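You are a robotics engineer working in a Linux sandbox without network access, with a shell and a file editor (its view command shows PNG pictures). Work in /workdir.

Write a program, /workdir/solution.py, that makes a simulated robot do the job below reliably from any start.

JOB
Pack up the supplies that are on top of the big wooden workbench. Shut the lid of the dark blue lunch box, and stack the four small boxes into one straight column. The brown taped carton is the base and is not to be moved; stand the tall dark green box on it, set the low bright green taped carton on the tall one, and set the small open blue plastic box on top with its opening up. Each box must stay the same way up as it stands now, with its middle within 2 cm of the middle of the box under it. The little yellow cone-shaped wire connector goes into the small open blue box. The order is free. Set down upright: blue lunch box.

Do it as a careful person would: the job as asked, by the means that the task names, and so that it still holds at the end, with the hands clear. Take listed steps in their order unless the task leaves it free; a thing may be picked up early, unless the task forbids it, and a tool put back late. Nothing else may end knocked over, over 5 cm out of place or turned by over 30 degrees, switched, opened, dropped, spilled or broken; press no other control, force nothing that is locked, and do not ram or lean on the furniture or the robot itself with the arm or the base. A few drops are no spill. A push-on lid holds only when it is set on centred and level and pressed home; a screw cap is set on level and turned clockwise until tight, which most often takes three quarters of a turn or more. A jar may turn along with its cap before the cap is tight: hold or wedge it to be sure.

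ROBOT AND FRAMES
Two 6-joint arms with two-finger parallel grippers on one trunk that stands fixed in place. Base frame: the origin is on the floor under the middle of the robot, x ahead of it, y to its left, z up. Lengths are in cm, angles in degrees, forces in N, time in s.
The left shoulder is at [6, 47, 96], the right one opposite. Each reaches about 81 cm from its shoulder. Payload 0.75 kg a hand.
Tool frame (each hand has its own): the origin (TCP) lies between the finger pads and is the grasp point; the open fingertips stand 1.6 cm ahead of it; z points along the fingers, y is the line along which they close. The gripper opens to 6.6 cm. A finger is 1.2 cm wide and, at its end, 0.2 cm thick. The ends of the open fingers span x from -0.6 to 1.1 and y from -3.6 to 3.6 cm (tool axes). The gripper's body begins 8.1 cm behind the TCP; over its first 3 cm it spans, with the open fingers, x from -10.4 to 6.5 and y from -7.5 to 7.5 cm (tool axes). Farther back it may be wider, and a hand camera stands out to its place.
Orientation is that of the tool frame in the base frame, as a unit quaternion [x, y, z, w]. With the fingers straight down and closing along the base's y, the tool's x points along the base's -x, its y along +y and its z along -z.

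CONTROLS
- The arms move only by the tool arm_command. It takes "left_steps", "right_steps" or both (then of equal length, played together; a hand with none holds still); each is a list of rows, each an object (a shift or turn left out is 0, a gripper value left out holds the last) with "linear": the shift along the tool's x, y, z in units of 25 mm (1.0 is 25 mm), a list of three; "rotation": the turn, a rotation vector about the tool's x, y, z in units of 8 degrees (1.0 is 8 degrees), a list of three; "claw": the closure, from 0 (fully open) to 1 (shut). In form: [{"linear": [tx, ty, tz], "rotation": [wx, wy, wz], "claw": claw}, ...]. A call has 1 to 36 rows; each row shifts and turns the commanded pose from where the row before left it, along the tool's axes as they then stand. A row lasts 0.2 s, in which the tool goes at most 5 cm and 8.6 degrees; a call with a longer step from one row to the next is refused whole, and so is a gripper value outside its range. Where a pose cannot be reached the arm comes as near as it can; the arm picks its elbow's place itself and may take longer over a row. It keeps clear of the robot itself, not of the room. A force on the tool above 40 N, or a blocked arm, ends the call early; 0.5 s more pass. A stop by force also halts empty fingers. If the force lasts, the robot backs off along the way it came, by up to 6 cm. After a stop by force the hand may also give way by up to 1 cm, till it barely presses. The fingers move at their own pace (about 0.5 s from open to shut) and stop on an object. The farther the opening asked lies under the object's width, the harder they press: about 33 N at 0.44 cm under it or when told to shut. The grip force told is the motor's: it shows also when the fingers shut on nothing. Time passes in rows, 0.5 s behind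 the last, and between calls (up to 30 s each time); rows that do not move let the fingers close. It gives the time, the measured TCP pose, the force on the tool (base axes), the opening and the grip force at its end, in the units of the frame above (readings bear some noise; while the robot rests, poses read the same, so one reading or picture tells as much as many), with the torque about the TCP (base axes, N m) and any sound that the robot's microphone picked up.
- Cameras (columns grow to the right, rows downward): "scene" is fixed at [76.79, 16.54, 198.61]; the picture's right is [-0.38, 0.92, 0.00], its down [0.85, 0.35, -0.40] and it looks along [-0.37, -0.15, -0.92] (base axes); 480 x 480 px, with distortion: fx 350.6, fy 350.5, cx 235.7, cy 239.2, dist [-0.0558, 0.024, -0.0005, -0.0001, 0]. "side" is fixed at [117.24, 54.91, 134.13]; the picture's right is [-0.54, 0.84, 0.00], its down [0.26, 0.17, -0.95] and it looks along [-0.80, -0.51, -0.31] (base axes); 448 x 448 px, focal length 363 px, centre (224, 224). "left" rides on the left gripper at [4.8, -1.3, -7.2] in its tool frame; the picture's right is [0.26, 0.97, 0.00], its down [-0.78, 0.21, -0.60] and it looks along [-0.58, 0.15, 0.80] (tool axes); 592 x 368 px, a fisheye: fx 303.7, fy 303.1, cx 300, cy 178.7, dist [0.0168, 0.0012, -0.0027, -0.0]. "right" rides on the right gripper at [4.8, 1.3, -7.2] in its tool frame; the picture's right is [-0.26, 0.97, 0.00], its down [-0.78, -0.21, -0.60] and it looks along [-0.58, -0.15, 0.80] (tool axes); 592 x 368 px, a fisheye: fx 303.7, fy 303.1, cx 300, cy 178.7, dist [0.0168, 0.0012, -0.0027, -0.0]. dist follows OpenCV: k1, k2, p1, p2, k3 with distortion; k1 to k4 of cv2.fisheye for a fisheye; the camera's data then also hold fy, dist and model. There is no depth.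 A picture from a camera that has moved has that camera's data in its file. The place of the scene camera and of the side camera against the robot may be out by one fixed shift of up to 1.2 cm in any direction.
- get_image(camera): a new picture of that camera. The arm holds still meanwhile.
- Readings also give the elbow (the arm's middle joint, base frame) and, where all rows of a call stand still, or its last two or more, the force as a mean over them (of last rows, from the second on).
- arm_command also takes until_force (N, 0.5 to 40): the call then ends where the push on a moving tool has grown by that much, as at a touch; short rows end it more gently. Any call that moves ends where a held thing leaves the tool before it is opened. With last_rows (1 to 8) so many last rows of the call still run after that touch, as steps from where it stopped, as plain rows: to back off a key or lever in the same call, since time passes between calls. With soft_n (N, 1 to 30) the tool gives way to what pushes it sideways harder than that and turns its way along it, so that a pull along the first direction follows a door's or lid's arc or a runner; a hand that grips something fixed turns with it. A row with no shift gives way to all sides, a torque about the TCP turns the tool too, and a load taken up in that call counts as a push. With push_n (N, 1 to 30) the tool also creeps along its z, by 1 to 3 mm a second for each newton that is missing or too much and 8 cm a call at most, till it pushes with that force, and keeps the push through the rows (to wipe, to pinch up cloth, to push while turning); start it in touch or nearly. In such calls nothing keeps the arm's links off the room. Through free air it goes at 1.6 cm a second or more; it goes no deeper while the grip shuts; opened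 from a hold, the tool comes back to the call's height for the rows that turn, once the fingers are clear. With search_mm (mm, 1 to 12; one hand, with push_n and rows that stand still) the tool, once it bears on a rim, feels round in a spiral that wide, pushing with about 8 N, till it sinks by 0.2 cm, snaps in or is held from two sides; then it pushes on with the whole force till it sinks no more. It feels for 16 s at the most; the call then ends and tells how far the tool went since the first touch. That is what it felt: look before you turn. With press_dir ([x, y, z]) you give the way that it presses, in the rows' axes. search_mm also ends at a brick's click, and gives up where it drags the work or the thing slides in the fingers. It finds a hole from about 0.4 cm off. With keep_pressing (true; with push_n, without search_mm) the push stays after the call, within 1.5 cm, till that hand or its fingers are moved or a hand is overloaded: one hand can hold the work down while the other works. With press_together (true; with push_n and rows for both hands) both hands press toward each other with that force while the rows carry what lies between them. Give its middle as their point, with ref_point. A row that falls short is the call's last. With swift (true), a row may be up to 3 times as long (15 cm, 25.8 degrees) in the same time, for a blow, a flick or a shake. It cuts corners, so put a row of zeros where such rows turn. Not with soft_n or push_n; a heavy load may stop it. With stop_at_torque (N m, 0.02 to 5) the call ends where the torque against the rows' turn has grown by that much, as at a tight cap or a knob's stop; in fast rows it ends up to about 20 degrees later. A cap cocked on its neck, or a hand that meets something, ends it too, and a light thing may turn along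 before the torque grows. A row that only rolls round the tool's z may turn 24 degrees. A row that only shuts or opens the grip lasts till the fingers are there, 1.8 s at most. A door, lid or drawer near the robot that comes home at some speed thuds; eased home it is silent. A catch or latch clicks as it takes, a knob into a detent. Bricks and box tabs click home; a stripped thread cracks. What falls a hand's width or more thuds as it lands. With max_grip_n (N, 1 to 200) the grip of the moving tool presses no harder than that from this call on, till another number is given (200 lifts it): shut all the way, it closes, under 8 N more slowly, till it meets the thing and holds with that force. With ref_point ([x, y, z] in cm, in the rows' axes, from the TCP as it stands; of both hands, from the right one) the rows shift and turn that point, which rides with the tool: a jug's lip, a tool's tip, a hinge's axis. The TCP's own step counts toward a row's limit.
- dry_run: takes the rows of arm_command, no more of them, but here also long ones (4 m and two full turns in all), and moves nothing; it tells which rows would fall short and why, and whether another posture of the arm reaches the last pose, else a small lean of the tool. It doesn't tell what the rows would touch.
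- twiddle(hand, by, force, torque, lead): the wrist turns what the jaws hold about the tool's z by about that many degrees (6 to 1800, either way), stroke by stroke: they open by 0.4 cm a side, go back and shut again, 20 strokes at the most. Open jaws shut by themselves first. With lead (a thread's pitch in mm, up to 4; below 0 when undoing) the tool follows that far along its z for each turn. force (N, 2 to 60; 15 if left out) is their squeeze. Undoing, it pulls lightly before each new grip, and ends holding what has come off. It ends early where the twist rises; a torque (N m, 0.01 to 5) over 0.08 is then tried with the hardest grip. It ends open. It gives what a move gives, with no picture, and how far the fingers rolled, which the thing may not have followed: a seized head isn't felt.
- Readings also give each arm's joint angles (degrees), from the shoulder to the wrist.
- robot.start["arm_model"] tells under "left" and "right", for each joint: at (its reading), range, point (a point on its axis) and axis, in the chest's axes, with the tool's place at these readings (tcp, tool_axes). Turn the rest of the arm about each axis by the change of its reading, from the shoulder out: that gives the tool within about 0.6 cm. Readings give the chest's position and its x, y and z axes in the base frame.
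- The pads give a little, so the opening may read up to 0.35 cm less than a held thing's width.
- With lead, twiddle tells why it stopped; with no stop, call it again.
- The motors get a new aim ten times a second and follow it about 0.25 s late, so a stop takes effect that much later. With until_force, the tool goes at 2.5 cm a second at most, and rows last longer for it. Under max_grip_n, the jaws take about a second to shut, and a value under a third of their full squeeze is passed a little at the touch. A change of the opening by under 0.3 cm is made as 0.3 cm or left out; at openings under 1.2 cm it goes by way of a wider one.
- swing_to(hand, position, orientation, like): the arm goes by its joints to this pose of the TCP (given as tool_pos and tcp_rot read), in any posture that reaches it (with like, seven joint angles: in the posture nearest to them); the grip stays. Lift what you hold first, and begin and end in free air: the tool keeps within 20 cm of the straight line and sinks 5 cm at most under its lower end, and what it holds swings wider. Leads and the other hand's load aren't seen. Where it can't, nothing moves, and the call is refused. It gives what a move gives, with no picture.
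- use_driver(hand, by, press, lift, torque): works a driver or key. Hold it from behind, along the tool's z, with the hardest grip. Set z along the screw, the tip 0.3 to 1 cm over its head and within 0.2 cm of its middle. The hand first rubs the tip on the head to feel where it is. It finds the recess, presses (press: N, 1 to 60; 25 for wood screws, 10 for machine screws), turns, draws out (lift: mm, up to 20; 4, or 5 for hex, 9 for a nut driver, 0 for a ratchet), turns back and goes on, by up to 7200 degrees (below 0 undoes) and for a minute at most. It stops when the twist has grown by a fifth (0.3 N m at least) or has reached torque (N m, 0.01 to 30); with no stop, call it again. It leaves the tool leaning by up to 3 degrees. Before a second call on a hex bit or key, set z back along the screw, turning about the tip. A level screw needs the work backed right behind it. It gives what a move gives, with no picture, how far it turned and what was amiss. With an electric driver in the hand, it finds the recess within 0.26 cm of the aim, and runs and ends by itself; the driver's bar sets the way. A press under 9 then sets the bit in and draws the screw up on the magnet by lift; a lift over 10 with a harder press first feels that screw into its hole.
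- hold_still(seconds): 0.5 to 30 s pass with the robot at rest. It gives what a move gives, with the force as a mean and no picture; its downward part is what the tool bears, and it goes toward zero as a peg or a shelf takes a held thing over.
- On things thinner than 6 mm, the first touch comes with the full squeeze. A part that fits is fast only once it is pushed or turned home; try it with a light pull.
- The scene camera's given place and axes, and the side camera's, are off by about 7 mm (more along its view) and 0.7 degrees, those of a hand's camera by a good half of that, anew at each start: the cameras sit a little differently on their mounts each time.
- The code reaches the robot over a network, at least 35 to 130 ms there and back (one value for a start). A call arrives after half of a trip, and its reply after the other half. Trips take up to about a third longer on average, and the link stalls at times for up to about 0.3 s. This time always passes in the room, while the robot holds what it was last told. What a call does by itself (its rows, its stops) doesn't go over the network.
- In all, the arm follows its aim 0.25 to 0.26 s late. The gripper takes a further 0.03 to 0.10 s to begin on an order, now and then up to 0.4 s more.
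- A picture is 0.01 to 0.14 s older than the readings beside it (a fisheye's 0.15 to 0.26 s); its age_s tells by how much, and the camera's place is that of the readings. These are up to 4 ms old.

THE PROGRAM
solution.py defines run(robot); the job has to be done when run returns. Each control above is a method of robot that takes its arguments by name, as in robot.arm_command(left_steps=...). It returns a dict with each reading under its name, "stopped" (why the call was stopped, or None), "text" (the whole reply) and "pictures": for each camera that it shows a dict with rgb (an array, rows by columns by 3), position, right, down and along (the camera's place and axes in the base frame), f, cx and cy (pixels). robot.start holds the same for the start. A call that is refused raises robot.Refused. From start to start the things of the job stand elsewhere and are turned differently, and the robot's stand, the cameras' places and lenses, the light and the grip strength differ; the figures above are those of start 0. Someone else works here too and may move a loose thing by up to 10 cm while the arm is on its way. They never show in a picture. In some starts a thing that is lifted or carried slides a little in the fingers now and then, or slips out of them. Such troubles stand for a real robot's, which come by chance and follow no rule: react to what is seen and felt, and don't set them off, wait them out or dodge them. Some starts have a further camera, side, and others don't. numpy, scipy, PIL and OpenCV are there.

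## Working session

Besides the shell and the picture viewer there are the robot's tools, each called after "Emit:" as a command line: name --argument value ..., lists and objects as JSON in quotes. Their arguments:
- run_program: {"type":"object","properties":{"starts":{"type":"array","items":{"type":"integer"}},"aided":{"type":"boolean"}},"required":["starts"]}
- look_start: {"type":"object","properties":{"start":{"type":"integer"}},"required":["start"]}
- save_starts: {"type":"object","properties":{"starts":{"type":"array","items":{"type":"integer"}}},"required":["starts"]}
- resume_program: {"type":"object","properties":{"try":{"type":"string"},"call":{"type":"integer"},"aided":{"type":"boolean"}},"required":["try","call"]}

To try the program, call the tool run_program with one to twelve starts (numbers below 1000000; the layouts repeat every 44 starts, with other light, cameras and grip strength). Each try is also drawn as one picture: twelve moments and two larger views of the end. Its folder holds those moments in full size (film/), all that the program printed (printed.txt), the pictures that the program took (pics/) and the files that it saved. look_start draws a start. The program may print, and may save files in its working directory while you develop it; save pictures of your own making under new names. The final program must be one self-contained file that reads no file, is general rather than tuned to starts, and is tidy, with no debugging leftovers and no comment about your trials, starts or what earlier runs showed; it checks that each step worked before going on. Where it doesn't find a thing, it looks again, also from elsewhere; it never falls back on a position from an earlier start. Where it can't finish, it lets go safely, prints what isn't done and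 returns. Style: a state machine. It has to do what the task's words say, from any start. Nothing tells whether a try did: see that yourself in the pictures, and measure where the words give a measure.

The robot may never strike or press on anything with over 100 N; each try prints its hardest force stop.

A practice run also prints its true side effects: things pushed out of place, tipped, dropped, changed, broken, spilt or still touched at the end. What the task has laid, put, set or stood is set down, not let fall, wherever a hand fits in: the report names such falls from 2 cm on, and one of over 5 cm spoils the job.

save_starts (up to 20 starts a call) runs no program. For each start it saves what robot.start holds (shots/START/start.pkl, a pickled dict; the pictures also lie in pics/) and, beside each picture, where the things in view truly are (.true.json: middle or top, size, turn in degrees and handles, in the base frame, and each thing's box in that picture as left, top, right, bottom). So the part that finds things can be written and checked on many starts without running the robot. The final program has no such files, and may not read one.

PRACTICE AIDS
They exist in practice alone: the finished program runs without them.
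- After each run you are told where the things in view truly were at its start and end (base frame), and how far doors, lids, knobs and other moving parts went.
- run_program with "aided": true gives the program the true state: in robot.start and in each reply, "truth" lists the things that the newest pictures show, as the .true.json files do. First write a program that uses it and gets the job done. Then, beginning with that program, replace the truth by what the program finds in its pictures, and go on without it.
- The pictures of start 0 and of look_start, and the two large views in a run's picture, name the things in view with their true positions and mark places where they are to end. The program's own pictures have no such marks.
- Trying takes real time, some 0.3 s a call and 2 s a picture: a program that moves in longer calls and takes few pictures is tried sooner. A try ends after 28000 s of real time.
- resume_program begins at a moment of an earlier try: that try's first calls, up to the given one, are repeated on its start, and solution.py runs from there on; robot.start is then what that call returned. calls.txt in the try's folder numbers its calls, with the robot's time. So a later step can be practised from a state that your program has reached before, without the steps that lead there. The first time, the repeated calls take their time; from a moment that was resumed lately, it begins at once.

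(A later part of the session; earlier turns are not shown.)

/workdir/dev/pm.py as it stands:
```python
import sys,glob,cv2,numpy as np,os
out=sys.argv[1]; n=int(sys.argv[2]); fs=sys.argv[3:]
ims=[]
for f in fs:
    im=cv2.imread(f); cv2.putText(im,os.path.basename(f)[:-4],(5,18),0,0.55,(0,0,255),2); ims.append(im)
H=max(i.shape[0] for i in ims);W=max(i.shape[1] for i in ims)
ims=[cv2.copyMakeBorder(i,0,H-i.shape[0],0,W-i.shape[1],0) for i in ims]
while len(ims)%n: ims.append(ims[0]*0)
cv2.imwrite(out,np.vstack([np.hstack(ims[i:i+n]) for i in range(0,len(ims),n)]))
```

Emit:
run_program --starts '[187,188,189,190,191,192,193,194,195,196,197,198]'

```text
start 187: the program ran to its end; ended at 724 s after 389 calls; force stops 0; side effects: none; picture: runs/057_start187/film.png
truly, at the start (base frame, cm): lunch box lid middle [47.8, -34.0, 101.0], turned to 105.0 degrees (shut 0.0, open 105.0); screw box middle [55.2, -10.0, 97.5], turned 0.0 degrees; box of cabinet screws middle [57.9, 9.9, 93.0], turned 53.0 degrees; box of brads middle [64.0, 23.2, 92.0], turned 0.0 degrees; wall box middle [58.0, 52.9, 93.5], turned 0.0 degrees; wire connector middle [53.6, 26.4, 91.2], turned -80.0 degrees; lunch box middle [59.0, -34.0, 92.1], turned 90.0 degrees
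truly, at the end (base frame, cm): lunch box lid middle [59.1, -34.0, 96.7], turned to -0.0 degrees (shut 0.0, open 105.0); screw box middle [58.0, 10.1, 103.5], turned -82.0 degrees; box of cabinet screws middle [57.9, 9.9, 93.0], turned 53.0 degrees; box of brads middle [58.0, 10.2, 112.9], turned -52.0 degrees; wall box middle [57.8, 10.1, 118.4], turned -45.0 degrees; wire connector middle [59.0, 7.6, 115.9], turned -149.0 degrees; lunch box middle [58.8, -34.0, 92.2], turned 90.0 degrees
truly, parts that move: lunch box lid turns from 0 (shut) to 105 (open) degrees: 105 at the start, -0 to 105 on the way, -0 at the end; hanging cleat second screw slides from 0 (shut) to 18 (open) mm: 0 at the start, 0 to 0 on the way, 0 at the end
PICK: the wire connector does not show in front of the fingers
STACK: the bright green carton slipped out of the fingers
The job is done.

start 188: the program ran to its end; ended at 467 s after 261 calls; force stops 0; side effects: none; picture: runs/057_start188/film.png
truly, at the start (base frame, cm): lunch box lid middle [47.8, -34.0, 101.0], turned to 105.0 degrees (shut 0.0, open 105.0); screw box middle [71.5, -13.7, 97.5], turned 0.0 degrees; box of cabinet screws middle [61.6, 0.8, 93.0], turned -29.0 degrees; box of brads middle [53.2, 15.8, 92.0], turned 0.0 degrees; wall box middle [63.9, 38.4, 93.5], turned 0.0 degrees; wire connector middle [58.2, 23.8, 91.2], turned -174.0 degrees
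truly, at the end (base frame, cm): lunch box lid middle [58.9, -34.0, 96.7], turned to -0.0 degrees (shut 0.0, open 105.0); screw box middle [61.4, 0.8, 103.5], turned 31.0 degrees; box of cabinet screws middle [61.6, 0.8, 93.0], turned -29.0 degrees; box of brads middle [61.7, 0.9, 113.0], turned -37.0 degrees; wall box middle [61.6, 0.9, 118.5], turned -38.0 degrees; wire connector middle [63.9, -0.5, 116.6], turned 61.0 degrees; lunch box middle [58.7, -34.0, 92.2], turned 90.0 degrees
truly, parts that move: lunch box lid turns from 0 (shut) to 105 (open) degrees: 105 at the start, -0 to 105 on the way, -0 at the end; hanging cleat first screw slides from 0 (shut) to 18 (open) mm: 0 at the start, 0 to 0 on the way, 0 at the end; hanging cleat second screw slides from 0 (shut) to 18 (open) mm: 0 at the start, 0 to 0 on the way, 0 at the end; heat gun switch turns from 0 (shut) to 50 (open) degrees: -0 at the start, -0 to -0 on the way, -0 at the end
The job is done.

start 189: the program ran to its end; ended at 480 s after 255 calls; force stops 0; side effects: none; picture: runs/057_start189/film.png
truly, at the start (base frame, cm): lunch box lid middle [42.8, -34.0, 101.0], turned to 105.0 degrees (shut 0.0, open 105.0); screw box middle [56.3, -6.4, 97.5], turned 0.0 degrees; box of cabinet screws middle [58.9, 3.9, 93.0], turned -5.0 degrees; box of brads middle [59.3, 14.4, 92.0], turned 0.0 degrees; wall box middle [59.8, 33.1, 93.5], turned 0.0 degrees; wire connector middle [46.6, 29.9, 91.2], turned 48.0 degrees
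truly, at the end (base frame, cm): lunch box lid middle [53.9, -34.0, 96.7], turned to -0.0 degrees (shut 0.0, open 105.0); screw box middle [58.7, 4.0, 103.5], turned 33.0 degrees; box of cabinet screws middle [58.9, 3.9, 93.0], turned -5.0 degrees; box of brads middle [58.8, 4.2, 113.0], turned -34.0 degrees; wall box middle [58.8, 4.3, 118.5], turned -35.0 degrees; wire connector middle [61.1, 3.7, 116.0], turned 41.0 degrees; lunch box middle [53.6, -34.0, 92.2], turned 90.0 degrees
truly, parts that move: lunch box lid turns from 0 (shut) to 105 (open) degrees: 105 at the start, -0 to 105 on the way, -0 at the end; hanging cleat first screw slides from 0 (shut) to 18 (open) mm: 0 at the start, 0 to 0 on the way, 0 at the end; hanging cleat second screw slides from 0 (shut) to 18 (open) mm: 0 at the start, 0 to 0 on the way, 0 at the end
The job is done.

start 190: the program ran to its end; ended at 686 s after 344 calls; force stops 0; side effects: none; picture: runs/057_start190/film.png
truly, at the start (base frame, cm): lunch box lid middle [42.8, -39.0, 101.0], turned to 105.0 degrees (shut 0.0, open 105.0); screw box middle [49.1, -2.3, 97.5], turned 0.0 degrees; box of cabinet screws middle [62.4, -1.9, 93.0], turned 23.0 degrees; box of brads middle [48.3, 12.5, 92.0], turned 0.0 degrees; wall box middle [55.1, 34.1, 93.5], turned 0.0 degrees; wire connector middle [62.1, 24.7, 91.2], turned 43.0 degrees
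truly, at the end (base frame, cm): lunch box lid middle [54.2, -39.0, 96.7], turned to -0.0 degrees (shut 0.0, open 105.0); screw box middle [62.3, -1.8, 103.4], turned 30.0 degrees; box of cabinet screws middle [62.4, -1.9, 93.0], turned 23.0 degrees; box of brads middle [62.4, -2.1, 112.9], turned -142.0 degrees; wall box middle [62.2, -2.3, 118.4], turned -142.0 degrees; wire connector middle [61.3, -4.6, 115.9], turned 162.0 degrees; lunch box middle [53.9, -39.0, 92.2], turned 90.0 degrees
truly, parts that move: lunch box lid turns from 0 (shut) to 105 (open) degrees: 105 at the start, -0 to 105 on the way, -0 at the end; hanging cleat first screw slides from 0 (shut) to 18 (open) mm: 0 at the start, 0 to 0 on the way, 0 at the end
SET_ASIDE: the bright green carton slipped out of the fingers
The job is done.

start 191: the program ran to its end; ended at 595 s after 283 calls; force stops 0; side effects: none; picture: runs/057_start191/film.png
truly, at the start (base frame, cm): lunch box lid middle [42.8, -49.0, 101.0], turned to 105.0 degrees (shut 0.0, open 105.0); screw box middle [61.7, -21.3, 97.5], turned 0.0 degrees; box of cabinet screws middle [61.5, -9.2, 93.0], turned 36.0 degrees; box of brads middle [56.3, 5.3, 92.0], turned 0.0 degrees; wall box middle [48.3, 33.5, 93.5], turned 0.0 degrees; wire connector middle [66.1, 15.1, 91.2], turned -55.0 degrees
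truly, at the end (base frame, cm): lunch box lid middle [54.0, -49.0, 96.7], turned to -0.0 degrees (shut 0.0, open 105.0); screw box middle [61.7, -9.1, 103.5], turned 36.0 degrees; box of cabinet screws middle [61.5, -9.2, 93.0], turned 36.0 degrees; box of brads middle [61.8, -9.2, 113.0], turned -144.0 degrees; wall box middle [61.9, -9.3, 118.5], turned -144.0 degrees; wire connector middle [64.0, -8.5, 116.0], turned -99.0 degrees; lunch box middle [53.8, -49.0, 92.2], turned 90.0 degrees
truly, parts that move: lunch box lid turns from 0 (shut) to 105 (open) degrees: 105 at the start, -0 to 105 on the way, -0 at the end; hanging cleat first screw slides from 0 (shut) to 18 (open) mm: 0 at the start, 0 to 0 on the way, 0 at the end; hanging cleat second screw slides from 0 (shut) to 18 (open) mm: 0 at the start, 0 to 0 on the way, 0 at the end; heat gun switch turns from 0 (shut) to 50 (open) degrees: -0 at the start, -0 to -0 on the way, -0 at the end; voltage pen power button slides from 0 (shut) to 3 (open) mm: -0 at the start, -0 to -0 on the way, -0 at the end
The job is done.

start 192: the program ran to its end; ended at 614 s after 370 calls; force stops 11, the hardest at 40 N; side effects: none; picture: runs/057_start192/film.png
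truly, at the start (base frame, cm): lunch box lid middle [47.8, -44.0, 101.0], turned to 105.0 degrees (shut 0.0, open 105.0); screw box middle [55.4, -26.2, 97.5], turned 0.0 degrees; box of cabinet screws middle [65.9, -5.5, 93.0], turned -154.0 degrees; box of brads middle [60.7, 3.9, 92.0], turned 0.0 degrees; wall box middle [55.4, 36.5, 93.5], turned 0.0 degrees; wire connector middle [65.6, 21.2, 91.2], turned 52.0 degrees
truly, at the end (base frame, cm): lunch box lid middle [59.4, -44.0, 96.7], turned to -0.0 degrees (shut 0.0, open 105.0); screw box middle [65.9, -5.1, 103.5], turned 25.0 degrees; box of cabinet screws middle [66.4, -5.1, 93.0], turned -156.0 degrees; box of brads middle [62.7, -7.4, 112.9], turned -146.0 degrees; wall box middle [55.4, 36.5, 93.5], turned 0.0 degrees; wire connector middle [54.4, 35.1, 91.0], turned -51.0 degrees; lunch box middle [59.1, -44.0, 92.2], turned 90.0 degrees
truly, parts that move: lunch box lid turns from 0 (shut) to 105 (open) degrees: 105 at the start, -0 to 105 on the way, -0 at the end; hanging cleat first screw slides from 0 (shut) to 18 (open) mm: 0 at the start, 0 to 0 on the way, 0 at the end; hanging cleat second screw slides from 0 (shut) to 18 (open) mm: 0 at the start, 0 to 0 on the way, 0 at the end
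SET_ASIDE: the bright green carton slipped out of the fingers
STACK: the right arm cannot reach that far
RECOVER: the right arm cannot reach that far
RECOVER: the right arm cannot reach that far
RECOVER: the right arm cannot reach that far
RECOVER: the right arm cannot reach that far
RECOVER: the right arm cannot reach that far
Not done: the bright green carton is not on the column; the open blue box is not on the column

start 193: the program ran to its end; ended at 732 s after 402 calls; force stops 0; side effects: none; picture: runs/057_start193/film.png
truly, at the start (base frame, cm): lunch box lid middle [42.8, -44.0, 101.0], turned to 105.0 degrees (shut 0.0, open 105.0); screw box middle [50.9, -12.7, 97.5], turned 0.0 degrees; box of cabinet screws middle [64.5, -11.1, 93.0], turned -2.0 degrees; box of brads middle [57.2, 19.8, 92.0], turned 0.0 degrees; wall box middle [60.1, 35.9, 93.5], turned 0.0 degrees; wire connector middle [56.0, 14.7, 91.2], turned 19.0 degrees
truly, at the end (base frame, cm): lunch box lid middle [54.0, -44.0, 96.7], turned to -0.0 degrees (shut 0.0, open 105.0); screw box middle [64.4, -11.1, 103.5], turned 6.0 degrees; box of cabinet screws middle [64.5, -11.1, 93.0], turned -2.0 degrees; box of brads middle [64.2, -11.1, 113.0], turned -152.0 degrees; wall box middle [64.3, -11.4, 118.5], turned 27.0 degrees; wire connector middle [64.0, -10.5, 116.0], turned -72.0 degrees; lunch box middle [53.8, -44.0, 92.2], turned 90.0 degrees
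truly, parts that move: lunch box lid turns from 0 (shut) to 105 (open) degrees: 105 at the start, -0 to 105 on the way, -0 at the end; hanging cleat first screw slides from 0 (shut) to 18 (open) mm: 0 at the start, 0 to 0 on the way, 0 at the end; hanging cleat second screw slides from 0 (shut) to 18 (open) mm: 0 at the start, 0 to 0 on the way, 0 at the end; heat gun switch turns from 0 (shut) to 50 (open) degrees: -0 at the start, -0 to -0 on the way, -0 at the end
PICK: the fingers missed the wire connector
The job is done.

start 194: the program ran to its end; ended at 629 s after 289 calls; force stops 0; side effects: none; picture: runs/057_start194/film.png
truly, at the start (base frame, cm): lunch box lid middle [42.8, -34.0, 101.0], turned to 105.0 degrees (shut 0.0, open 105.0); screw box middle [49.2, 1.9, 97.5], turned 0.0 degrees; box of cabinet screws middle [58.5, 6.9, 93.0], turned 90.0 degrees; box of brads middle [61.2, 24.7, 92.0], turned 0.0 degrees; wall box middle [48.4, 25.8, 93.5], turned 0.0 degrees; wire connector middle [48.0, 31.9, 91.2], turned 37.0 degrees; lunch box middle [54.0, -34.0, 92.1], turned 90.0 degrees
truly, at the end (base frame, cm): lunch box lid middle [54.4, -34.0, 96.7], turned to -0.0 degrees (shut 0.0, open 105.0); screw box middle [58.5, 7.2, 103.5], turned -75.0 degrees; box of cabinet screws middle [58.5, 6.9, 93.0], turned 91.0 degrees; box of brads middle [58.7, 7.4, 113.0], turned -44.0 degrees; wall box middle [58.8, 7.5, 118.5], turned -46.0 degrees; wire connector middle [58.9, 6.5, 116.0], turned 131.0 degrees; lunch box middle [54.1, -34.0, 92.2], turned 90.0 degrees
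truly, parts that move: lunch box lid turns from 0 (shut) to 105 (open) degrees: 105 at the start, -0 to 105 on the way, -0 at the end; hanging cleat first screw slides from 0 (shut) to 18 (open) mm: 0 at the start, 0 to 0 on the way, 0 at the end; heat gun switch turns from 0 (shut) to 50 (open) degrees: -0 at the start, -0 to -0 on the way, -0 at the end
The job is done.

start 195: the program ran to its end; ended at 598 s after 353 calls; force stops 0; side effects: none; picture: runs/057_start195/film.png
truly, at the start (base frame, cm): lunch box lid middle [42.8, -49.0, 101.0], turned to 105.0 degrees (shut 0.0, open 105.0); screw box middle [59.0, -31.5, 97.5], turned 0.0 degrees; box of cabinet screws middle [65.2, -8.4, 93.0], turned 60.0 degrees; box of brads middle [49.9, 6.8, 92.0], turned 0.0 degrees; wall box middle [63.8, 24.3, 93.5], turned 0.0 degrees; wire connector middle [60.5, 14.9, 91.2], turned -14.0 degrees
truly, at the end (base frame, cm): lunch box lid middle [54.4, -49.0, 96.7], turned to -0.0 degrees (shut 0.0, open 105.0); screw box middle [65.1, -8.4, 103.4], turned 46.0 degrees; box of cabinet screws middle [65.2, -8.4, 93.0], turned 60.0 degrees; box of brads middle [65.3, -8.4, 112.9], turned 38.0 degrees; wall box middle [65.3, -8.7, 118.4], turned 37.0 degrees; wire connector middle [67.4, -7.4, 115.9], turned -87.0 degrees; lunch box middle [54.1, -49.0, 92.2], turned 90.0 degrees
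truly, parts that move: lunch box lid turns from 0 (shut) to 105 (open) degrees: 105 at the start, -0 to 105 on the way, -0 at the end; hanging cleat second screw slides from 0 (shut) to 18 (open) mm: 0 at the start, 0 to 0 on the way, 0 at the end; hanging cleat first screw slides from 0 (shut) to 18 (open) mm: 0 at the start, 0 to 0 on the way, 0 at the end; heat gun switch turns from 0 (shut) to 50 (open) degrees: -0 at the start, -0 to -0 on the way, -0 at the end
The job is done.

start 196: the program ran to its end; ended at 594 s after 329 calls; force stops 0; side effects: none; picture: runs/057_start196/film.png
truly, at the start (base frame, cm): lunch box lid middle [42.8, -39.0, 101.0], turned to 105.0 degrees (shut 0.0, open 105.0); screw box middle [61.1, -8.6, 97.5], turned 0.0 degrees; box of cabinet screws middle [53.8, 2.9, 93.0], turned -112.0 degrees; box of brads middle [62.3, 14.1, 92.0], turned 0.0 degrees; wall box middle [60.1, 38.3, 93.5], turned 0.0 degrees; wire connector middle [63.6, 28.9, 91.2], turned -85.0 degrees
truly, at the end (base frame, cm): lunch box lid middle [54.0, -39.1, 96.7], turned to -0.0 degrees (shut 0.0, open 105.0); screw box middle [53.8, 2.7, 103.5], turned 68.0 degrees; box of cabinet screws middle [53.8, 2.9, 93.0], turned -112.0 degrees; box of brads middle [53.6, 2.8, 112.9], turned -60.0 degrees; wall box middle [53.4, 2.9, 118.4], turned -58.0 degrees; wire connector middle [52.1, 2.6, 115.9], turned 41.0 degrees; lunch box middle [53.8, -39.1, 92.2], turned 90.0 degrees
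truly, parts that move: lunch box lid turns from 0 (shut) to 105 (open) degrees: 105 at the start, -0 to 105 on the way, -0 at the end; hanging cleat first screw slides from 0 (shut) to 18 (open) mm: 0 at the start, 0 to 0 on the way, 0 at the end; hanging cleat second screw slides from 0 (shut) to 18 (open) mm: 0 at the start, 0 to 0 on the way, 0 at the end; heat gun switch turns from 0 (shut) to 50 (open) degrees: -0 at the start, -0 to -0 on the way, -0 at the end
The job is done.

start 197: the program ran to its end; ended at 602 s after 357 calls; force stops 0; side effects: none; picture: runs/057_start197/film.png
truly, at the start (base frame, cm): lunch box lid middle [42.8, -49.0, 101.0], turned to 105.0 degrees (shut 0.0, open 105.0); screw box middle [65.7, -22.5, 97.5], turned 0.0 degrees; box of cabinet screws middle [61.7, -10.3, 93.0], turned -156.0 degrees; box of brads middle [53.7, 0.4, 92.0], turned 0.0 degrees; wall box middle [52.4, 21.7, 93.5], turned 0.0 degrees; wire connector middle [63.9, 14.3, 91.2], turned -72.0 degrees
truly, at the end (base frame, cm): lunch box lid middle [54.1, -49.0, 96.7], turned to -0.0 degrees (shut 0.0, open 105.0); screw box middle [61.7, -10.3, 103.5], turned 24.0 degrees; box of cabinet screws middle [61.7, -10.3, 93.0], turned -156.0 degrees; box of brads middle [61.7, -10.5, 113.0], turned 24.0 degrees; wall box middle [61.6, -10.6, 118.5], turned -155.0 degrees; wire connector middle [61.8, -10.6, 116.6], turned -75.0 degrees; lunch box middle [53.8, -49.0, 92.2], turned 90.0 degrees
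truly, parts that move: lunch box lid turns from 0 (shut) to 105 (open) degrees: 105 at the start, -0 to 105 on the way, -0 at the end; hanging cleat first screw slides from 0 (shut) to 18 (open) mm: 0 at the start, 0 to 0 on the way, 0 at the end; hanging cleat second screw slides from 0 (shut) to 18 (open) mm: 0 at the start, 0 to 0 on the way, 0 at the end; heat gun switch turns from 0 (shut) to 50 (open) degrees: -0 at the start, -0 to -0 on the way, -0 at the end
The job is done.

start 198: the program ran to its end; ended at 806 s after 469 calls; force stops 8, the hardest at 40 N; side effects: none; picture: runs/057_start198/film.png
truly, at the start (base frame, cm): lunch box lid middle [47.8, -44.0, 101.0], turned to 105.0 degrees (shut 0.0, open 105.0); screw box middle [69.8, -15.7, 97.5], turned 0.0 degrees; box of cabinet screws middle [63.8, -4.0, 93.0], turned -48.0 degrees; box of brads middle [53.9, 12.5, 92.0], turned 0.0 degrees; wall box middle [63.4, 40.7, 93.5], turned 0.0 degrees; wire connector middle [64.9, 25.4, 91.2], turned 14.0 degrees
truly, at the end (base frame, cm): lunch box lid middle [59.1, -44.0, 96.7], turned to -0.0 degrees (shut 0.0, open 105.0); screw box middle [63.8, -3.9, 103.5], turned 51.0 degrees; box of cabinet screws middle [63.8, -4.0, 93.0], turned -48.0 degrees; box of brads middle [64.1, -4.5, 113.0], turned 34.0 degrees; wall box middle [64.3, -4.8, 118.5], turned 34.0 degrees; wire connector middle [65.6, -2.7, 116.0], turned 25.0 degrees; lunch box middle [58.8, -44.0, 92.2], turned 90.0 degrees
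truly, parts that move: lunch box lid turns from 0 (shut) to 105 (open) degrees: 105 at the start, -0 to 105 on the way, -0 at the end; hanging cleat first screw slides from 0 (shut) to 18 (open) mm: 0 at the start, 0 to 0 on the way, 0 at the end; hanging cleat second screw slides from 0 (shut) to 18 (open) mm: 0 at the start, 0 to 0 on the way, 0 at the end; heat gun switch turns from 0 (shut) to 50 (open) degrees: -0 at the start, -0 to -0 on the way, -0 at the end
PICK: the fingers missed the tall dark green box
The job is done.
```

```bash
cd /workdir/dev; L=../runs/057_start192/log.txt; n=$(grep -n "===== STACK" $L | tail -1 | cut -d: -f1); grep "^== \|=====" $L | grep -v "PLAN\|SURVEY" | cut -c1-160 | tail -22; sed -n "$((n-6)),\$p" $L | cut -c1-175 | head -90
```

```text
== left wire connector pitch 40 [-0.35  0.35  0.71] gate 5.0 None None
===== STOW cpu 61
===== PICK cpu 66
== right tall dark green box pitch 12 [-2.23  0.    3.5 ] gate 5.7 (array([ 65.28,  -3.99, 103.5 ]), 25) brown carton
===== STACK cpu 69
===== PICK cpu 78
== left bright green carton pitch 28 [-1.2  0.   0.9] gate 7.6 (array([55.03,  9.  , 92.  ]), 15) None
===== SET_ASIDE cpu 83
===== RECOVER cpu 83
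===== ALIGN cpu 85
===== PICK cpu 88
== left bright green carton pitch 32 [-1.2  0.   0.9] gate 7.3 (array([52.53,  3.  , 92.  ]), -90) None
===== SET_ASIDE cpu 91
===== PICK cpu 96
== right bright green carton pitch 28 [-3.6  0.   0.3] gate 4.9 (array([ 64.91,  -3.83, 113.  ]), 33) tall dark green box
===== STACK cpu 100
===== RECOVER cpu 109
===== RECOVER cpu 109
===== RECOVER cpu 109
===== RECOVER cpu 109
===== RECOVER cpu 109
===== FINISH cpu 109
  #254 t482 r swing_to [54.12 -1.04 92.7 ] q [ 30  52  54  68  58 -89] F [-21 -14   2] w 6.6 0.1   
  #255 t483 r 2 [54.12 -1.   92.58] q [ 30  52  54  68  58 -89] F [-20 -13   2] w 6.6 0.0   
    follow miss [ 0.06 -0.02  0.07 -0.07 -0.17 -0.05] dq [-0.02 -0.05 -0.09 -0.17 -0.05  0.06] moved [ 3.9  6.8 -8.3 -0.1 -2.7  3.2]
  #256 t485 r 2 [54.16 -0.87 92.59] q [ 30  52  53  68  58 -89] F [ 0 -2  4] w 4.91 17.8 {'max_grip_n': 20}  
  #257 t488 r 12 [54.12 -0.87 95.66] q [ 30  50  52  66  59 -85] F [ 0  1 -8] w 4.91 17.2   
    follow miss [-0.01  0.01  0.59  0.1  -0.69  0.24] dq [ 0.02 -0.47 -0.21 -0.27  0.15 -0.05] moved [-0.  -1.7 -1.5 -1.8  1.3  3.4]
===== STACK cpu 100
  #258 t490 r swing_to [54.1  -0.87 95.68] q [ 30  50  52  66  59 -86] F [16  9 -1] w 4.91 17.2   
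  #259 t490 r swing_to [54.   -0.95 95.64] q [ 30  49  53  66  58 -86] F [28 16 -5] w 4.91 17.2   
  #260 t491 r swing_to [53.87 -1.2  95.62] q [ 30  47  57  67  56 -86] F [28 15 -5] w 4.91 17.4   
  #261 t492 r swing_to [53.74 -1.52 95.62] q [ 31  45  61  68  53 -87] F [26 15 -6] w 4.91 17.2   
  #262 t500 r 36 [ 51.92  -6.75 116.65] q [ 32  20  63  39  48 -41] F [  1   1 -12] w 4.91 17.3   
  #263 t501 r 3 [ 51.96  -6.9  117.05] q [ 32  20  62  38  48 -40] F [  0   1 -11] w 4.91 17.1   
  #264 t502 r swing_to [ 52.52  -7.02 117.09] q [ 32  20  61  36  48 -38] F [-20 -13 -12] w 4.91 17.1   
  #265 t503 r swing_to [ 53.32  -7.04 117.13] q [ 33  21  59  33  47 -34] F [-18 -13 -12] w 4.91 17.5   
  #266 t503 r swing_to [ 54.15  -7.11 117.  ] q [ 33  22  58  30  46 -30] F [-13 -10  -8] w 4.91 17.1   
  #267 t504 r swing_to [ 54.93  -7.21 117.01] q [ 33  23  57  27  45 -26] F [-19 -13 -12] w 4.91 17.3   
  #268 t505 r swing_to [ 55.66  -7.24 116.96] q [ 34  24  55  23  45 -22] F [-19 -15 -13] w 4.91 17.2   
  #269 t506 r swing_to [ 56.45  -7.34 117.1 ] q [ 34  25  54  20  44 -18] F [-21 -15 -14] w 4.91 17.0   
  #270 t507 r swing_to [ 57.01  -7.5  116.84] q [ 34  25  53  17  44 -15] F [-17 -12 -10] w 4.91 17.3   
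  #271 t508 r swing_to [ 57.7   -7.67 116.95] q [ 34  26  51  13  44 -10] F [-22 -16 -14] w 4.91 17.6   
  #272 t508 r swing_to [ 58.25  -7.84 116.9 ] q [35 27 50 10 44 -7] F [-21 -16 -15] w 4.91 16.9   
  #273 t509 r swing_to [ 58.83  -8.06 116.87] q [35 28 49  7 44 -3] F [-4 -4 -1] w 4.91 17.1   
  #274 t510 r swing_to [ 59.35  -8.24 116.76] q [35 29 47  3 44  1] F [-21 -17 -15] w 4.91 16.8   
  #275 t511 r swing_to [ 59.9   -8.51 116.69] q [36 30 46  0 45  5] F [-23 -18 -16] w 4.91 17.4   
  #276 t512 r swing_to [ 60.15  -8.62 116.73] q [36 30 45 -2 46  6] F [-23 -18 -17] w 4.91 17.1   
  #277 t513 r 2 [ 60.15  -8.61 116.75] q [36 30 45 -2 46  6] F [-23 -17 -16] w 4.91 17.5   
    follow miss [ 0.05  0.08 -0.5  -0.2   0.92  0.26] dq [-0.13  0.55 -0.47  0.81  0.77 -0.47] moved [  5.7 -20.6  -6.4 -68.5 -14.4  92.2]
  #278 t514 l 2 [ 30.52  51.54 121.86] q [-10 -26  86  -1 100   0] F [2 0 1] w 6.6 0.1   
  #279 t519 l 22 [ 49.29   5.53 109.1 ] q [44 16 78 -3 34  1] F [-12  12  -4] w 6.6 0.0   
    follow miss [-0.08  0.02  0.01  0.02  0.06  0.02] dq [-0.06 -0.13  0.15  0.08  0.04 -0.13] moved [-54.3  42.3  -8.3   2.5 -67.   -1.3]
  #280 pic left
    crept [ 0.02 -0.08  0.06 -0.04 -0.11 -0.04]
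    fit [ 8.5  6.  15. ] #280 f0.83 s1.00 o0.86 x0.9 pose [ 64.92  -3.82 103.5 ] yaw25.3 lean0.0 cam [-0.32 -0.27  0.01 -0.03  0.12 -0.38]
    sight left tall dark green box OK err [-0.17  0.03 -0.18 -0.49  0.14 -2.06 -1.03  1.75 -0.12] rel [-10.58  16.97   5.61] 
  #281 pic left
    crept [-0.   -0.04  0.05 -0.04 -0.05 -0.02]
    fit [9. 5. 4.] #281 f0.79 s0.97 o0.83 x4.2 pose [ 60.52  -5.72 113.82] yaw32.1 lean1.4 cam [0. 0. 0. 0. 0. 0.]
    fit [9. 5. 4.] #281 f0.79 s0.97 o0.84 x1.9 pose [ 60.51  -5.72 113.82] yaw32.1 lean1.4 cam [0. 0. 0. 0. 0. 0.]
    watch off [-4.41 -1.9   0.82] lean 1.4 d27 el-9
  #282 t526 r swing_to [ 60.15  -8.55 116.61] q [36 30 44 -1 46  6] F [-22 -16 -15] w 4.91 17.6   
  #283 t526 r swing_to [ 60.41  -8.61 117.24] q [35 31 42 -1 48  6] F [-24 -16 -17] w 4.91 17.0   
  #284 t527 r swing_to [ 60.72  -8.69 118.02] q [35 33 38  0 50  5] F [-26 -17 -19] w 4.91 17.2   
  #285 t528 r swing_to [ 61.04  -8.83 118.85] q [35 34 33  0 52  4] F [-27 -17 -18] w 4.91 16.6   
  #286 t529 r swing_to [ 61.37  -8.91 119.64] q [34 37 28  2 55  3] F [-25 -17 -20] w 4.91 17.0   
  #287 t530 r 2 [ 61.39  -8.91 119.65] q [34 37 28  2 55  3] F [-24 -16 -17] w 4.91 17.7   
    follow miss [ 0.06  0.03 -0.23  0.19  0.38  0.14] dq [-0.13  0.14  0.1   0.51 -0.03 -0.09] moved [ -1.5   6.7 -17.4   2.9   9.5  -3.7]
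  #288 pic left
    crept [ 0.08 -0.11  0.08 -0.05 -0.29 -0.07]
    fit [ 8.5  6.  15. ] #288 f0.83 s1.00 o0.80 x0.7 pose [ 64.91  -3.82 103.5 ] yaw25.7 lean0.0 cam [ 0.12  0.01 -0.   -0.07 -0.32 -0.17]
    sight left tall dark green box OK err [-0.2   0.02 -0.23 -0.48 -0.08 -1.84 -0.93  1.83 -0.24] rel [-10.34  16.81   5.74] 
!!!! the right arm cannot reach that far
===== RECOVER cpu 109
  #289 t537 l 22 [ 31.1   51.34 121.92] q [-10 -25  85   0 100   0] F [10  0 10] w 6.6 0.1   
    follow miss [-0.09 -0.1  -0.01 -0.25 -0.13 -0.16] dq [ 0.07 -0.25  0.23 -0.33 -0.07  0.06] moved [ 54.5 -41.4   7.9  -3.4  66.7   1.5]
!!!! the right arm cannot reach that far
===== RECOVER cpu 109
!!!! the right arm cannot reach that far
===== RECOVER cpu 109
!!!! the right arm cannot reach that far
===== RECOVER cpu 109
!!!! the right arm cannot reach that far
===== RECOVER cpu 109
!!!! the right arm cannot reach that far
===== FINISH cpu 109
!!!! the right arm cannot reach that far
  #290 t538 r swing_to [ 61.33  -9.02 119.43] q [34 37 27  2 56  3] F [22 15 10] w 4.91 16.8   
  #291 t539 r swing_to [ 61.51  -8.92 118.29] q [34 37 30  2 55  3] F [-22 -15 -17] w 4.91 17.5  stopped (right hand): the force on the tool passed its limit at 40 N (the read
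!!!! the right arm stopped: stopped (right hand): the force on the tool passed its limit at 40 N (the readings are from after the stop); the commanded pose is now the measured
  #292 t540 r swing_to [ 61.44  -8.97 118.22] q [34 37 30  2 55  3] F [10  6  7] w 4.91 17.4   
  #293 t541 r swing_to [ 61.29  -9.   118.44] q [34 37 29  2 56  2] F [21 14 11] w 4.91 17.1   
  #294 t542 r swing_to [ 61.37  -8.84 118.53] q [34 37 29  2 55  3] F [30 21 13] w 4.91 16.8   
  #295 t542 r 2 [ 61.4   -8.8  118.44] q [34 37 30  2 55  3] F [4 3 3] w 4.91 17.6  stopped in row 1 (right hand): the force on the tool passed its limit at 40 N (the readings
!!!! the right arm stopped: stopped in row 1 (right hand): the force on the tool passed its limit at 40 N (the readings are from after the stop); the commanded pose is now the
  #296 t543 r swing_to [ 61.32  -8.86 118.52] q [34 37 29  2 55  3] F [16 10 10] w 4.91 16.7   
  #297 t544 r swing_to [ 61.23  -8.91 118.33] q [34 37 29  2 56  3] F [-10  -6 -14] w 4.91 16.9   
  #298 t544 r swing_to [ 61.42  -8.8  118.23] q [34 37 30  2 55  3] F [13  8 -1] w 4.91 17.5   
  #299 t545 r 2 [ 61.41  -8.81 118.28] q [34 37 30  2 55  3] F [13  8 -1] w 4.91 16.7   
    follow miss [ 0.03  0.11 -0.98 -0.6   1.41  0.07] dq [-0.    0.58  0.03  0.26  0.9   0.08] moved [-0.  -0.6  0.3 -0.2 -0.9 -0.2]
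  #300 t546 r swing_to [ 61.29  -8.9  118.16] q [34 36 30  2 55  3] F [12  8  1] w 4.91 16.8   
  #301 t547 r swing_to [ 61.41  -8.8  117.85] q [34 36 31  2 54  3] F [9 6 6] w 4.91 17.2  stopped (right hand): the force on the tool passed its limit at 40 N (the readings a
!!!! the right arm stopped: stopped (right hand): the force on the tool passed its limit at 40 N (the readings are from after the stop); the commanded pose is now the measured
  #302 t548 r swing_to [ 61.38  -8.83 117.75] q [34 36 31  2 55  3] F [5 3 1] w 4.91 17.3   
  #303 t549 r swing_to [ 61.32  -8.82 117.55] q [34 36 31  2 55  3] F [28 17 13] w 4.91 17.2   
  #304 t550 r swing_to [ 61.37  -8.8  117.57] q [34 36 31  2 54  3] F [20 14  5] w 4.91 17.2   
  #305 t551 r swing_to [ 61.44  -8.8  117.94] q [34 36 31  2 54  3] F [1 3 1] w 4.91 16.8  stopped (right hand): the force on the tool passed its limit at 40 N (the readings a
!!!! the right arm stopped: stopped (right hand): the force on the tool passed its limit at 40 N (the readings are from after the stop); the commanded pose is now the measured
  #306 t552 r swing_to [ 61.37  -8.83 117.94] q [34 36 31  2 54  3] F [16 10  8] w 4.91 17.0   
  #307 t552 r swing_to [ 61.28  -8.88 117.78] q [34 36 31  2 55  3] F [14 10  3] w 4.91 17.0   
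  #308 t554 r swing_to [ 61.4   -8.81 118.12] q [34 36 32  2 53  3] F [7 5 4] w 4.91 17.1  stopped (right hand): the force on the tool passed its limit at 40 N (the readings a
```

```bash
cd /workdir/dev; ls ../runs/057_start192/*.jpg | tail -6; python3 pm.py b.png 2 $(ls ../runs/057_start192/fit*.jpg | tail -4); L=../runs/057_start192/log.txt; tail -42 $L | cut -c1-150 | grep -v "^  #.*swing_to.*17\.[0-9] *$"; sed -n "$(grep -n '#250 ' $L | head -1 | cut -d: -f1),+12p" $L | cut -c1-170
```

```text
../runs/057_start192/fit243.jpg
../runs/057_start192/fit246.jpg
../runs/057_start192/fit248.jpg
../runs/057_start192/fit280.jpg
../runs/057_start192/fit281.jpg
../runs/057_start192/fit288.jpg
  #340 t584 r 2 [ 61.35  -8.8  117.35] q [34 34 38  2 49  3] F [16 10  1] w 4.91 17.4   
    follow miss [-0.05  0.14 -0.31  0.02  0.9   0.19] dq [ 0.    0.5  -0.7   0.57  0.93 -0.01] moved [-0.  -0.6 -0.  -0.5 -0.9  0.2]
  #343 t586 r 2 [ 61.36  -8.84 116.84] q [34 34 38  2 49  3] F [27 18 11] w 4.91 17.1   
    follow miss [-0.04  0.1  -0.42 -0.32  1.17  0.07] dq [ 0.03  0.74 -1.15  0.31  1.55  0.12] moved [-0.  -0.8  2.  -0.5 -1.7 -0. ]
  #344 t587 r swing_to [ 61.25  -8.9  116.34] q [34 33 39  2 49  3] F [ -5  -4 -13] w 4.91 16.9   
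  #346 t590 r 2 [ 61.41  -8.92 116.23] q [34 33 41  2 47  3] F [16 12  2] w 4.9 19.4   
    follow miss [ 0.    0.03 -0.63 -0.41  1.06 -0.08] dq [ 0.01  0.44 -0.18  0.07  0.85  0.23] moved [-0.  -1.1  2.6 -0.3 -2.5 -0.1]
  #347 t590 r swing_to [ 61.39  -8.94 116.2 ] q [34 33 41  2 47  3] F [23 17  8] w 4.9 19.6   
  #348 t591 r swing_to [ 61.38  -8.96 116.13] q [34 32 42  2 46  3] F [28 21 13] w 4.9 19.4   
  #349 t592 r 2 [ 61.37  -8.96 116.1 ] q [34 32 42  2 46  3] F [25 18 10] w 4.9 19.6   
    follow miss [-0.04 -0.   -0.36 -0.4   0.98  0.05] dq [-0.04  0.44 -0.67  0.27  1.27 -0.04] moved [-0.  -0.9  1.8 -0.1 -2.1 -0.2]
  #350 t593 r swing_to [ 61.23  -8.98 116.03] q [34 32 42  2 46  3] F [ 8  5 -3] w 4.91 19.6   
  #351 t594 r swing_to [ 61.24  -8.97 116.01] q [34 32 44  2 45  3] F [27 18 12] w 4.9 19.2   
  #352 t595 r 2 [ 61.24  -8.97 116.01] q [34 32 44  2 45  3] F [27 17 12] w 4.9 19.4   
    follow miss [-0.18 -0.01 -0.05 -0.24  0.74 -0.  ] dq [ 0.07  0.07 -0.49  0.06  1.16  0.19] moved [ 0.  -0.8  2.1 -0.2 -2.3  0. ]
  #353 t596 r swing_to [ 61.18  -9.02 116.  ] q [34 32 44  2 46  3] F [ 3  2 -5] w 4.91 20.0   
  #354 t596 r swing_to [ 61.21  -8.94 115.97] q [34 31 45  2 44  2] F [24 18 13] w 4.91 20.0   
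  #355 t597 r 2 [ 61.2   -8.95 115.98] q [34 31 45  2 44  2] F [24 17 10] w 4.9 20.1   
    follow miss [-0.22  0.02  0.32  0.02  0.25  0.23] dq [ 0.05 -0.16 -0.48  0.35  0.84 -0.21] moved [-0.1 -0.4  1.9 -0.1 -2.2 -0.2]
  #356 t598 r swing_to [ 61.19  -8.98 115.97] q [34 31 45  2 44  2] F [26 17 10] w 4.91 19.4   
  #357 t599 r swing_to [ 61.17  -9.03 115.91] q [34 30 46  2 43  2] F [23 17 12] w 4.9 19.6   
  #358 t600 r 2 [ 61.17  -9.03 115.92] q [34 30 46  2 42  2] F [23 16 12] w 4.9 19.6   
    follow miss [-0.26 -0.06  0.66  0.18 -0.11  0.17] dq [ 0.04 -0.45 -0.42  0.24  0.68 -0.16] moved [-0.1 -0.2  1.8 -0.3 -1.9  0.2]
    == touched at -3.7 above goal (np.float64(30.26378288927225),)
  #359 t601 r 2 [ 61.25  -9.08 115.6 ] q [34 30 47  2 42  3] F [24 16 11] w 6.6 0.0   
  #360 t602 r swing_to [ 61.19  -9.11 115.47] q [34 30 47  2 42  3] F [ 3  2 -3] w 6.6 0.0   
  #361 t602 r swing_to [ 60.58  -9.56 115.58] q [34 29 50  2 42  3] F [24 17 12] w 6.6 0.1   
  #362 t603 r swing_to [ 59.92  -9.99 116.05] q [34 27 52  2 42  3] F [24 17 11] w 6.6 0.0   
  #363 t604 r swing_to [ 59.17 -10.51 116.6 ] q [34 24 54  2 42  3] F [22 16 12] w 6.6 0.0   
  #364 t605 r swing_to [ 58.45 -11.01 117.02] q [34 22 57  2 41  3] F [21 15 11] w 6.6 0.1   
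  #365 t606 r swing_to [ 57.76 -11.49 117.51] q [34 20 59  2 41  3] F [20 14 10] w 6.6 0.0   
  #366 t606 r swing_to [ 57.04 -11.96 118.01] q [34 18 61  2 41  3] F [21 14 10] w 6.6 0.1   
  #367 t608 r 2 [ 57.02 -11.97 117.98] q [34 18 61  2 41  3] F [20 14  9] w 6.6 0.0   
    follow miss [ 0.09 -0.05 -0.39 -0.43  0.6   0.05] dq [-0.13  0.33 -0.18  0.24  0.59 -0.28] moved [  0.1 -12.3  14.3  -0.1  -1.9   0.2]
  #368 t608 r swing_to [ 56.98 -11.94 117.86] q [34 18 61  2 41  3] F [13 10  4] w 6.6 0.1   
  #369 t609 r swing_to [ 57.06 -13.63 118.27] q [33 17 62  2 42  3] F [20 12  8] w 6.6 0.1   
  #370 t614 r 20 [ 31.09 -51.24 122.16] q [-10 -25  85   0 100   0] F [10  0 11] w 6.6 0.0   
    follow miss [-0.1   0.2   0.23  0.15 -0.48  0.26] dq [ 0.23 -0.3  -0.17  0.23  0.03  0.09] moved [-44.1 -43.3  23.8  -1.7  59.2  -2.8]
  #250 t479 r swing_to [54.14 -4.54 94.29] q [ 27  46  61  68  60 -92] F [-21 -11   2] w 6.6 0.1   
  #251 t480 r swing_to [54.09 -3.66 93.88] q [ 28  48  60  68  59 -91] F [-21 -12   1] w 6.6 0.0   
  #252 t481 r swing_to [54.08 -2.83 93.32] q [ 28  49  58  68  58 -91] F [-21 -12   2] w 6.6 0.1   
  #253 t481 r swing_to [54.1  -1.89 93.08] q [ 29  50  56  68  58 -90] F [-23 -13   2] w 6.58 0.0   
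  #254 t482 r swing_to [54.12 -1.04 92.7 ] q [ 30  52  54  68  58 -89] F [-21 -14   2] w 6.6 0.1   
  #255 t483 r 2 [54.12 -1.   92.58] q [ 30  52  54  68  58 -89] F [-20 -13   2] w 6.6 0.0   
    follow miss [ 0.06 -0.02  0.07 -0.07 -0.17 -0.05] dq [-0.02 -0.05 -0.09 -0.17 -0.05  0.06] moved [ 3.9  6.8 -8.3 -0.1 -2.7  3.2]
  #256 t485 r 2 [54.16 -0.87 92.59] q [ 30  52  53  68  58 -89] F [ 0 -2  4] w 4.91 17.8 {'max_grip_n': 20}  
  #257 t488 r 12 [54.12 -0.87 95.66] q [ 30  50  52  66  59 -85] F [ 0  1 -8] w 4.91 17.2   
    follow miss [-0.01  0.01  0.59  0.1  -0.69  0.24] dq [ 0.02 -0.47 -0.21 -0.27  0.15 -0.05] moved [-0.  -1.7 -1.5 -1.8  1.3  3.4]
===== STACK cpu 100
  #258 t490 r swing_to [54.1  -0.87 95.68] q [ 30  50  52  66  59 -86] F [16  9 -1] w 4.91 17.2   
  #259 t490 r swing_to [54.   -0.95 95.64] q [ 30  49  53  66  58 -86] F [28 16 -5] w 4.91 17.2   
```

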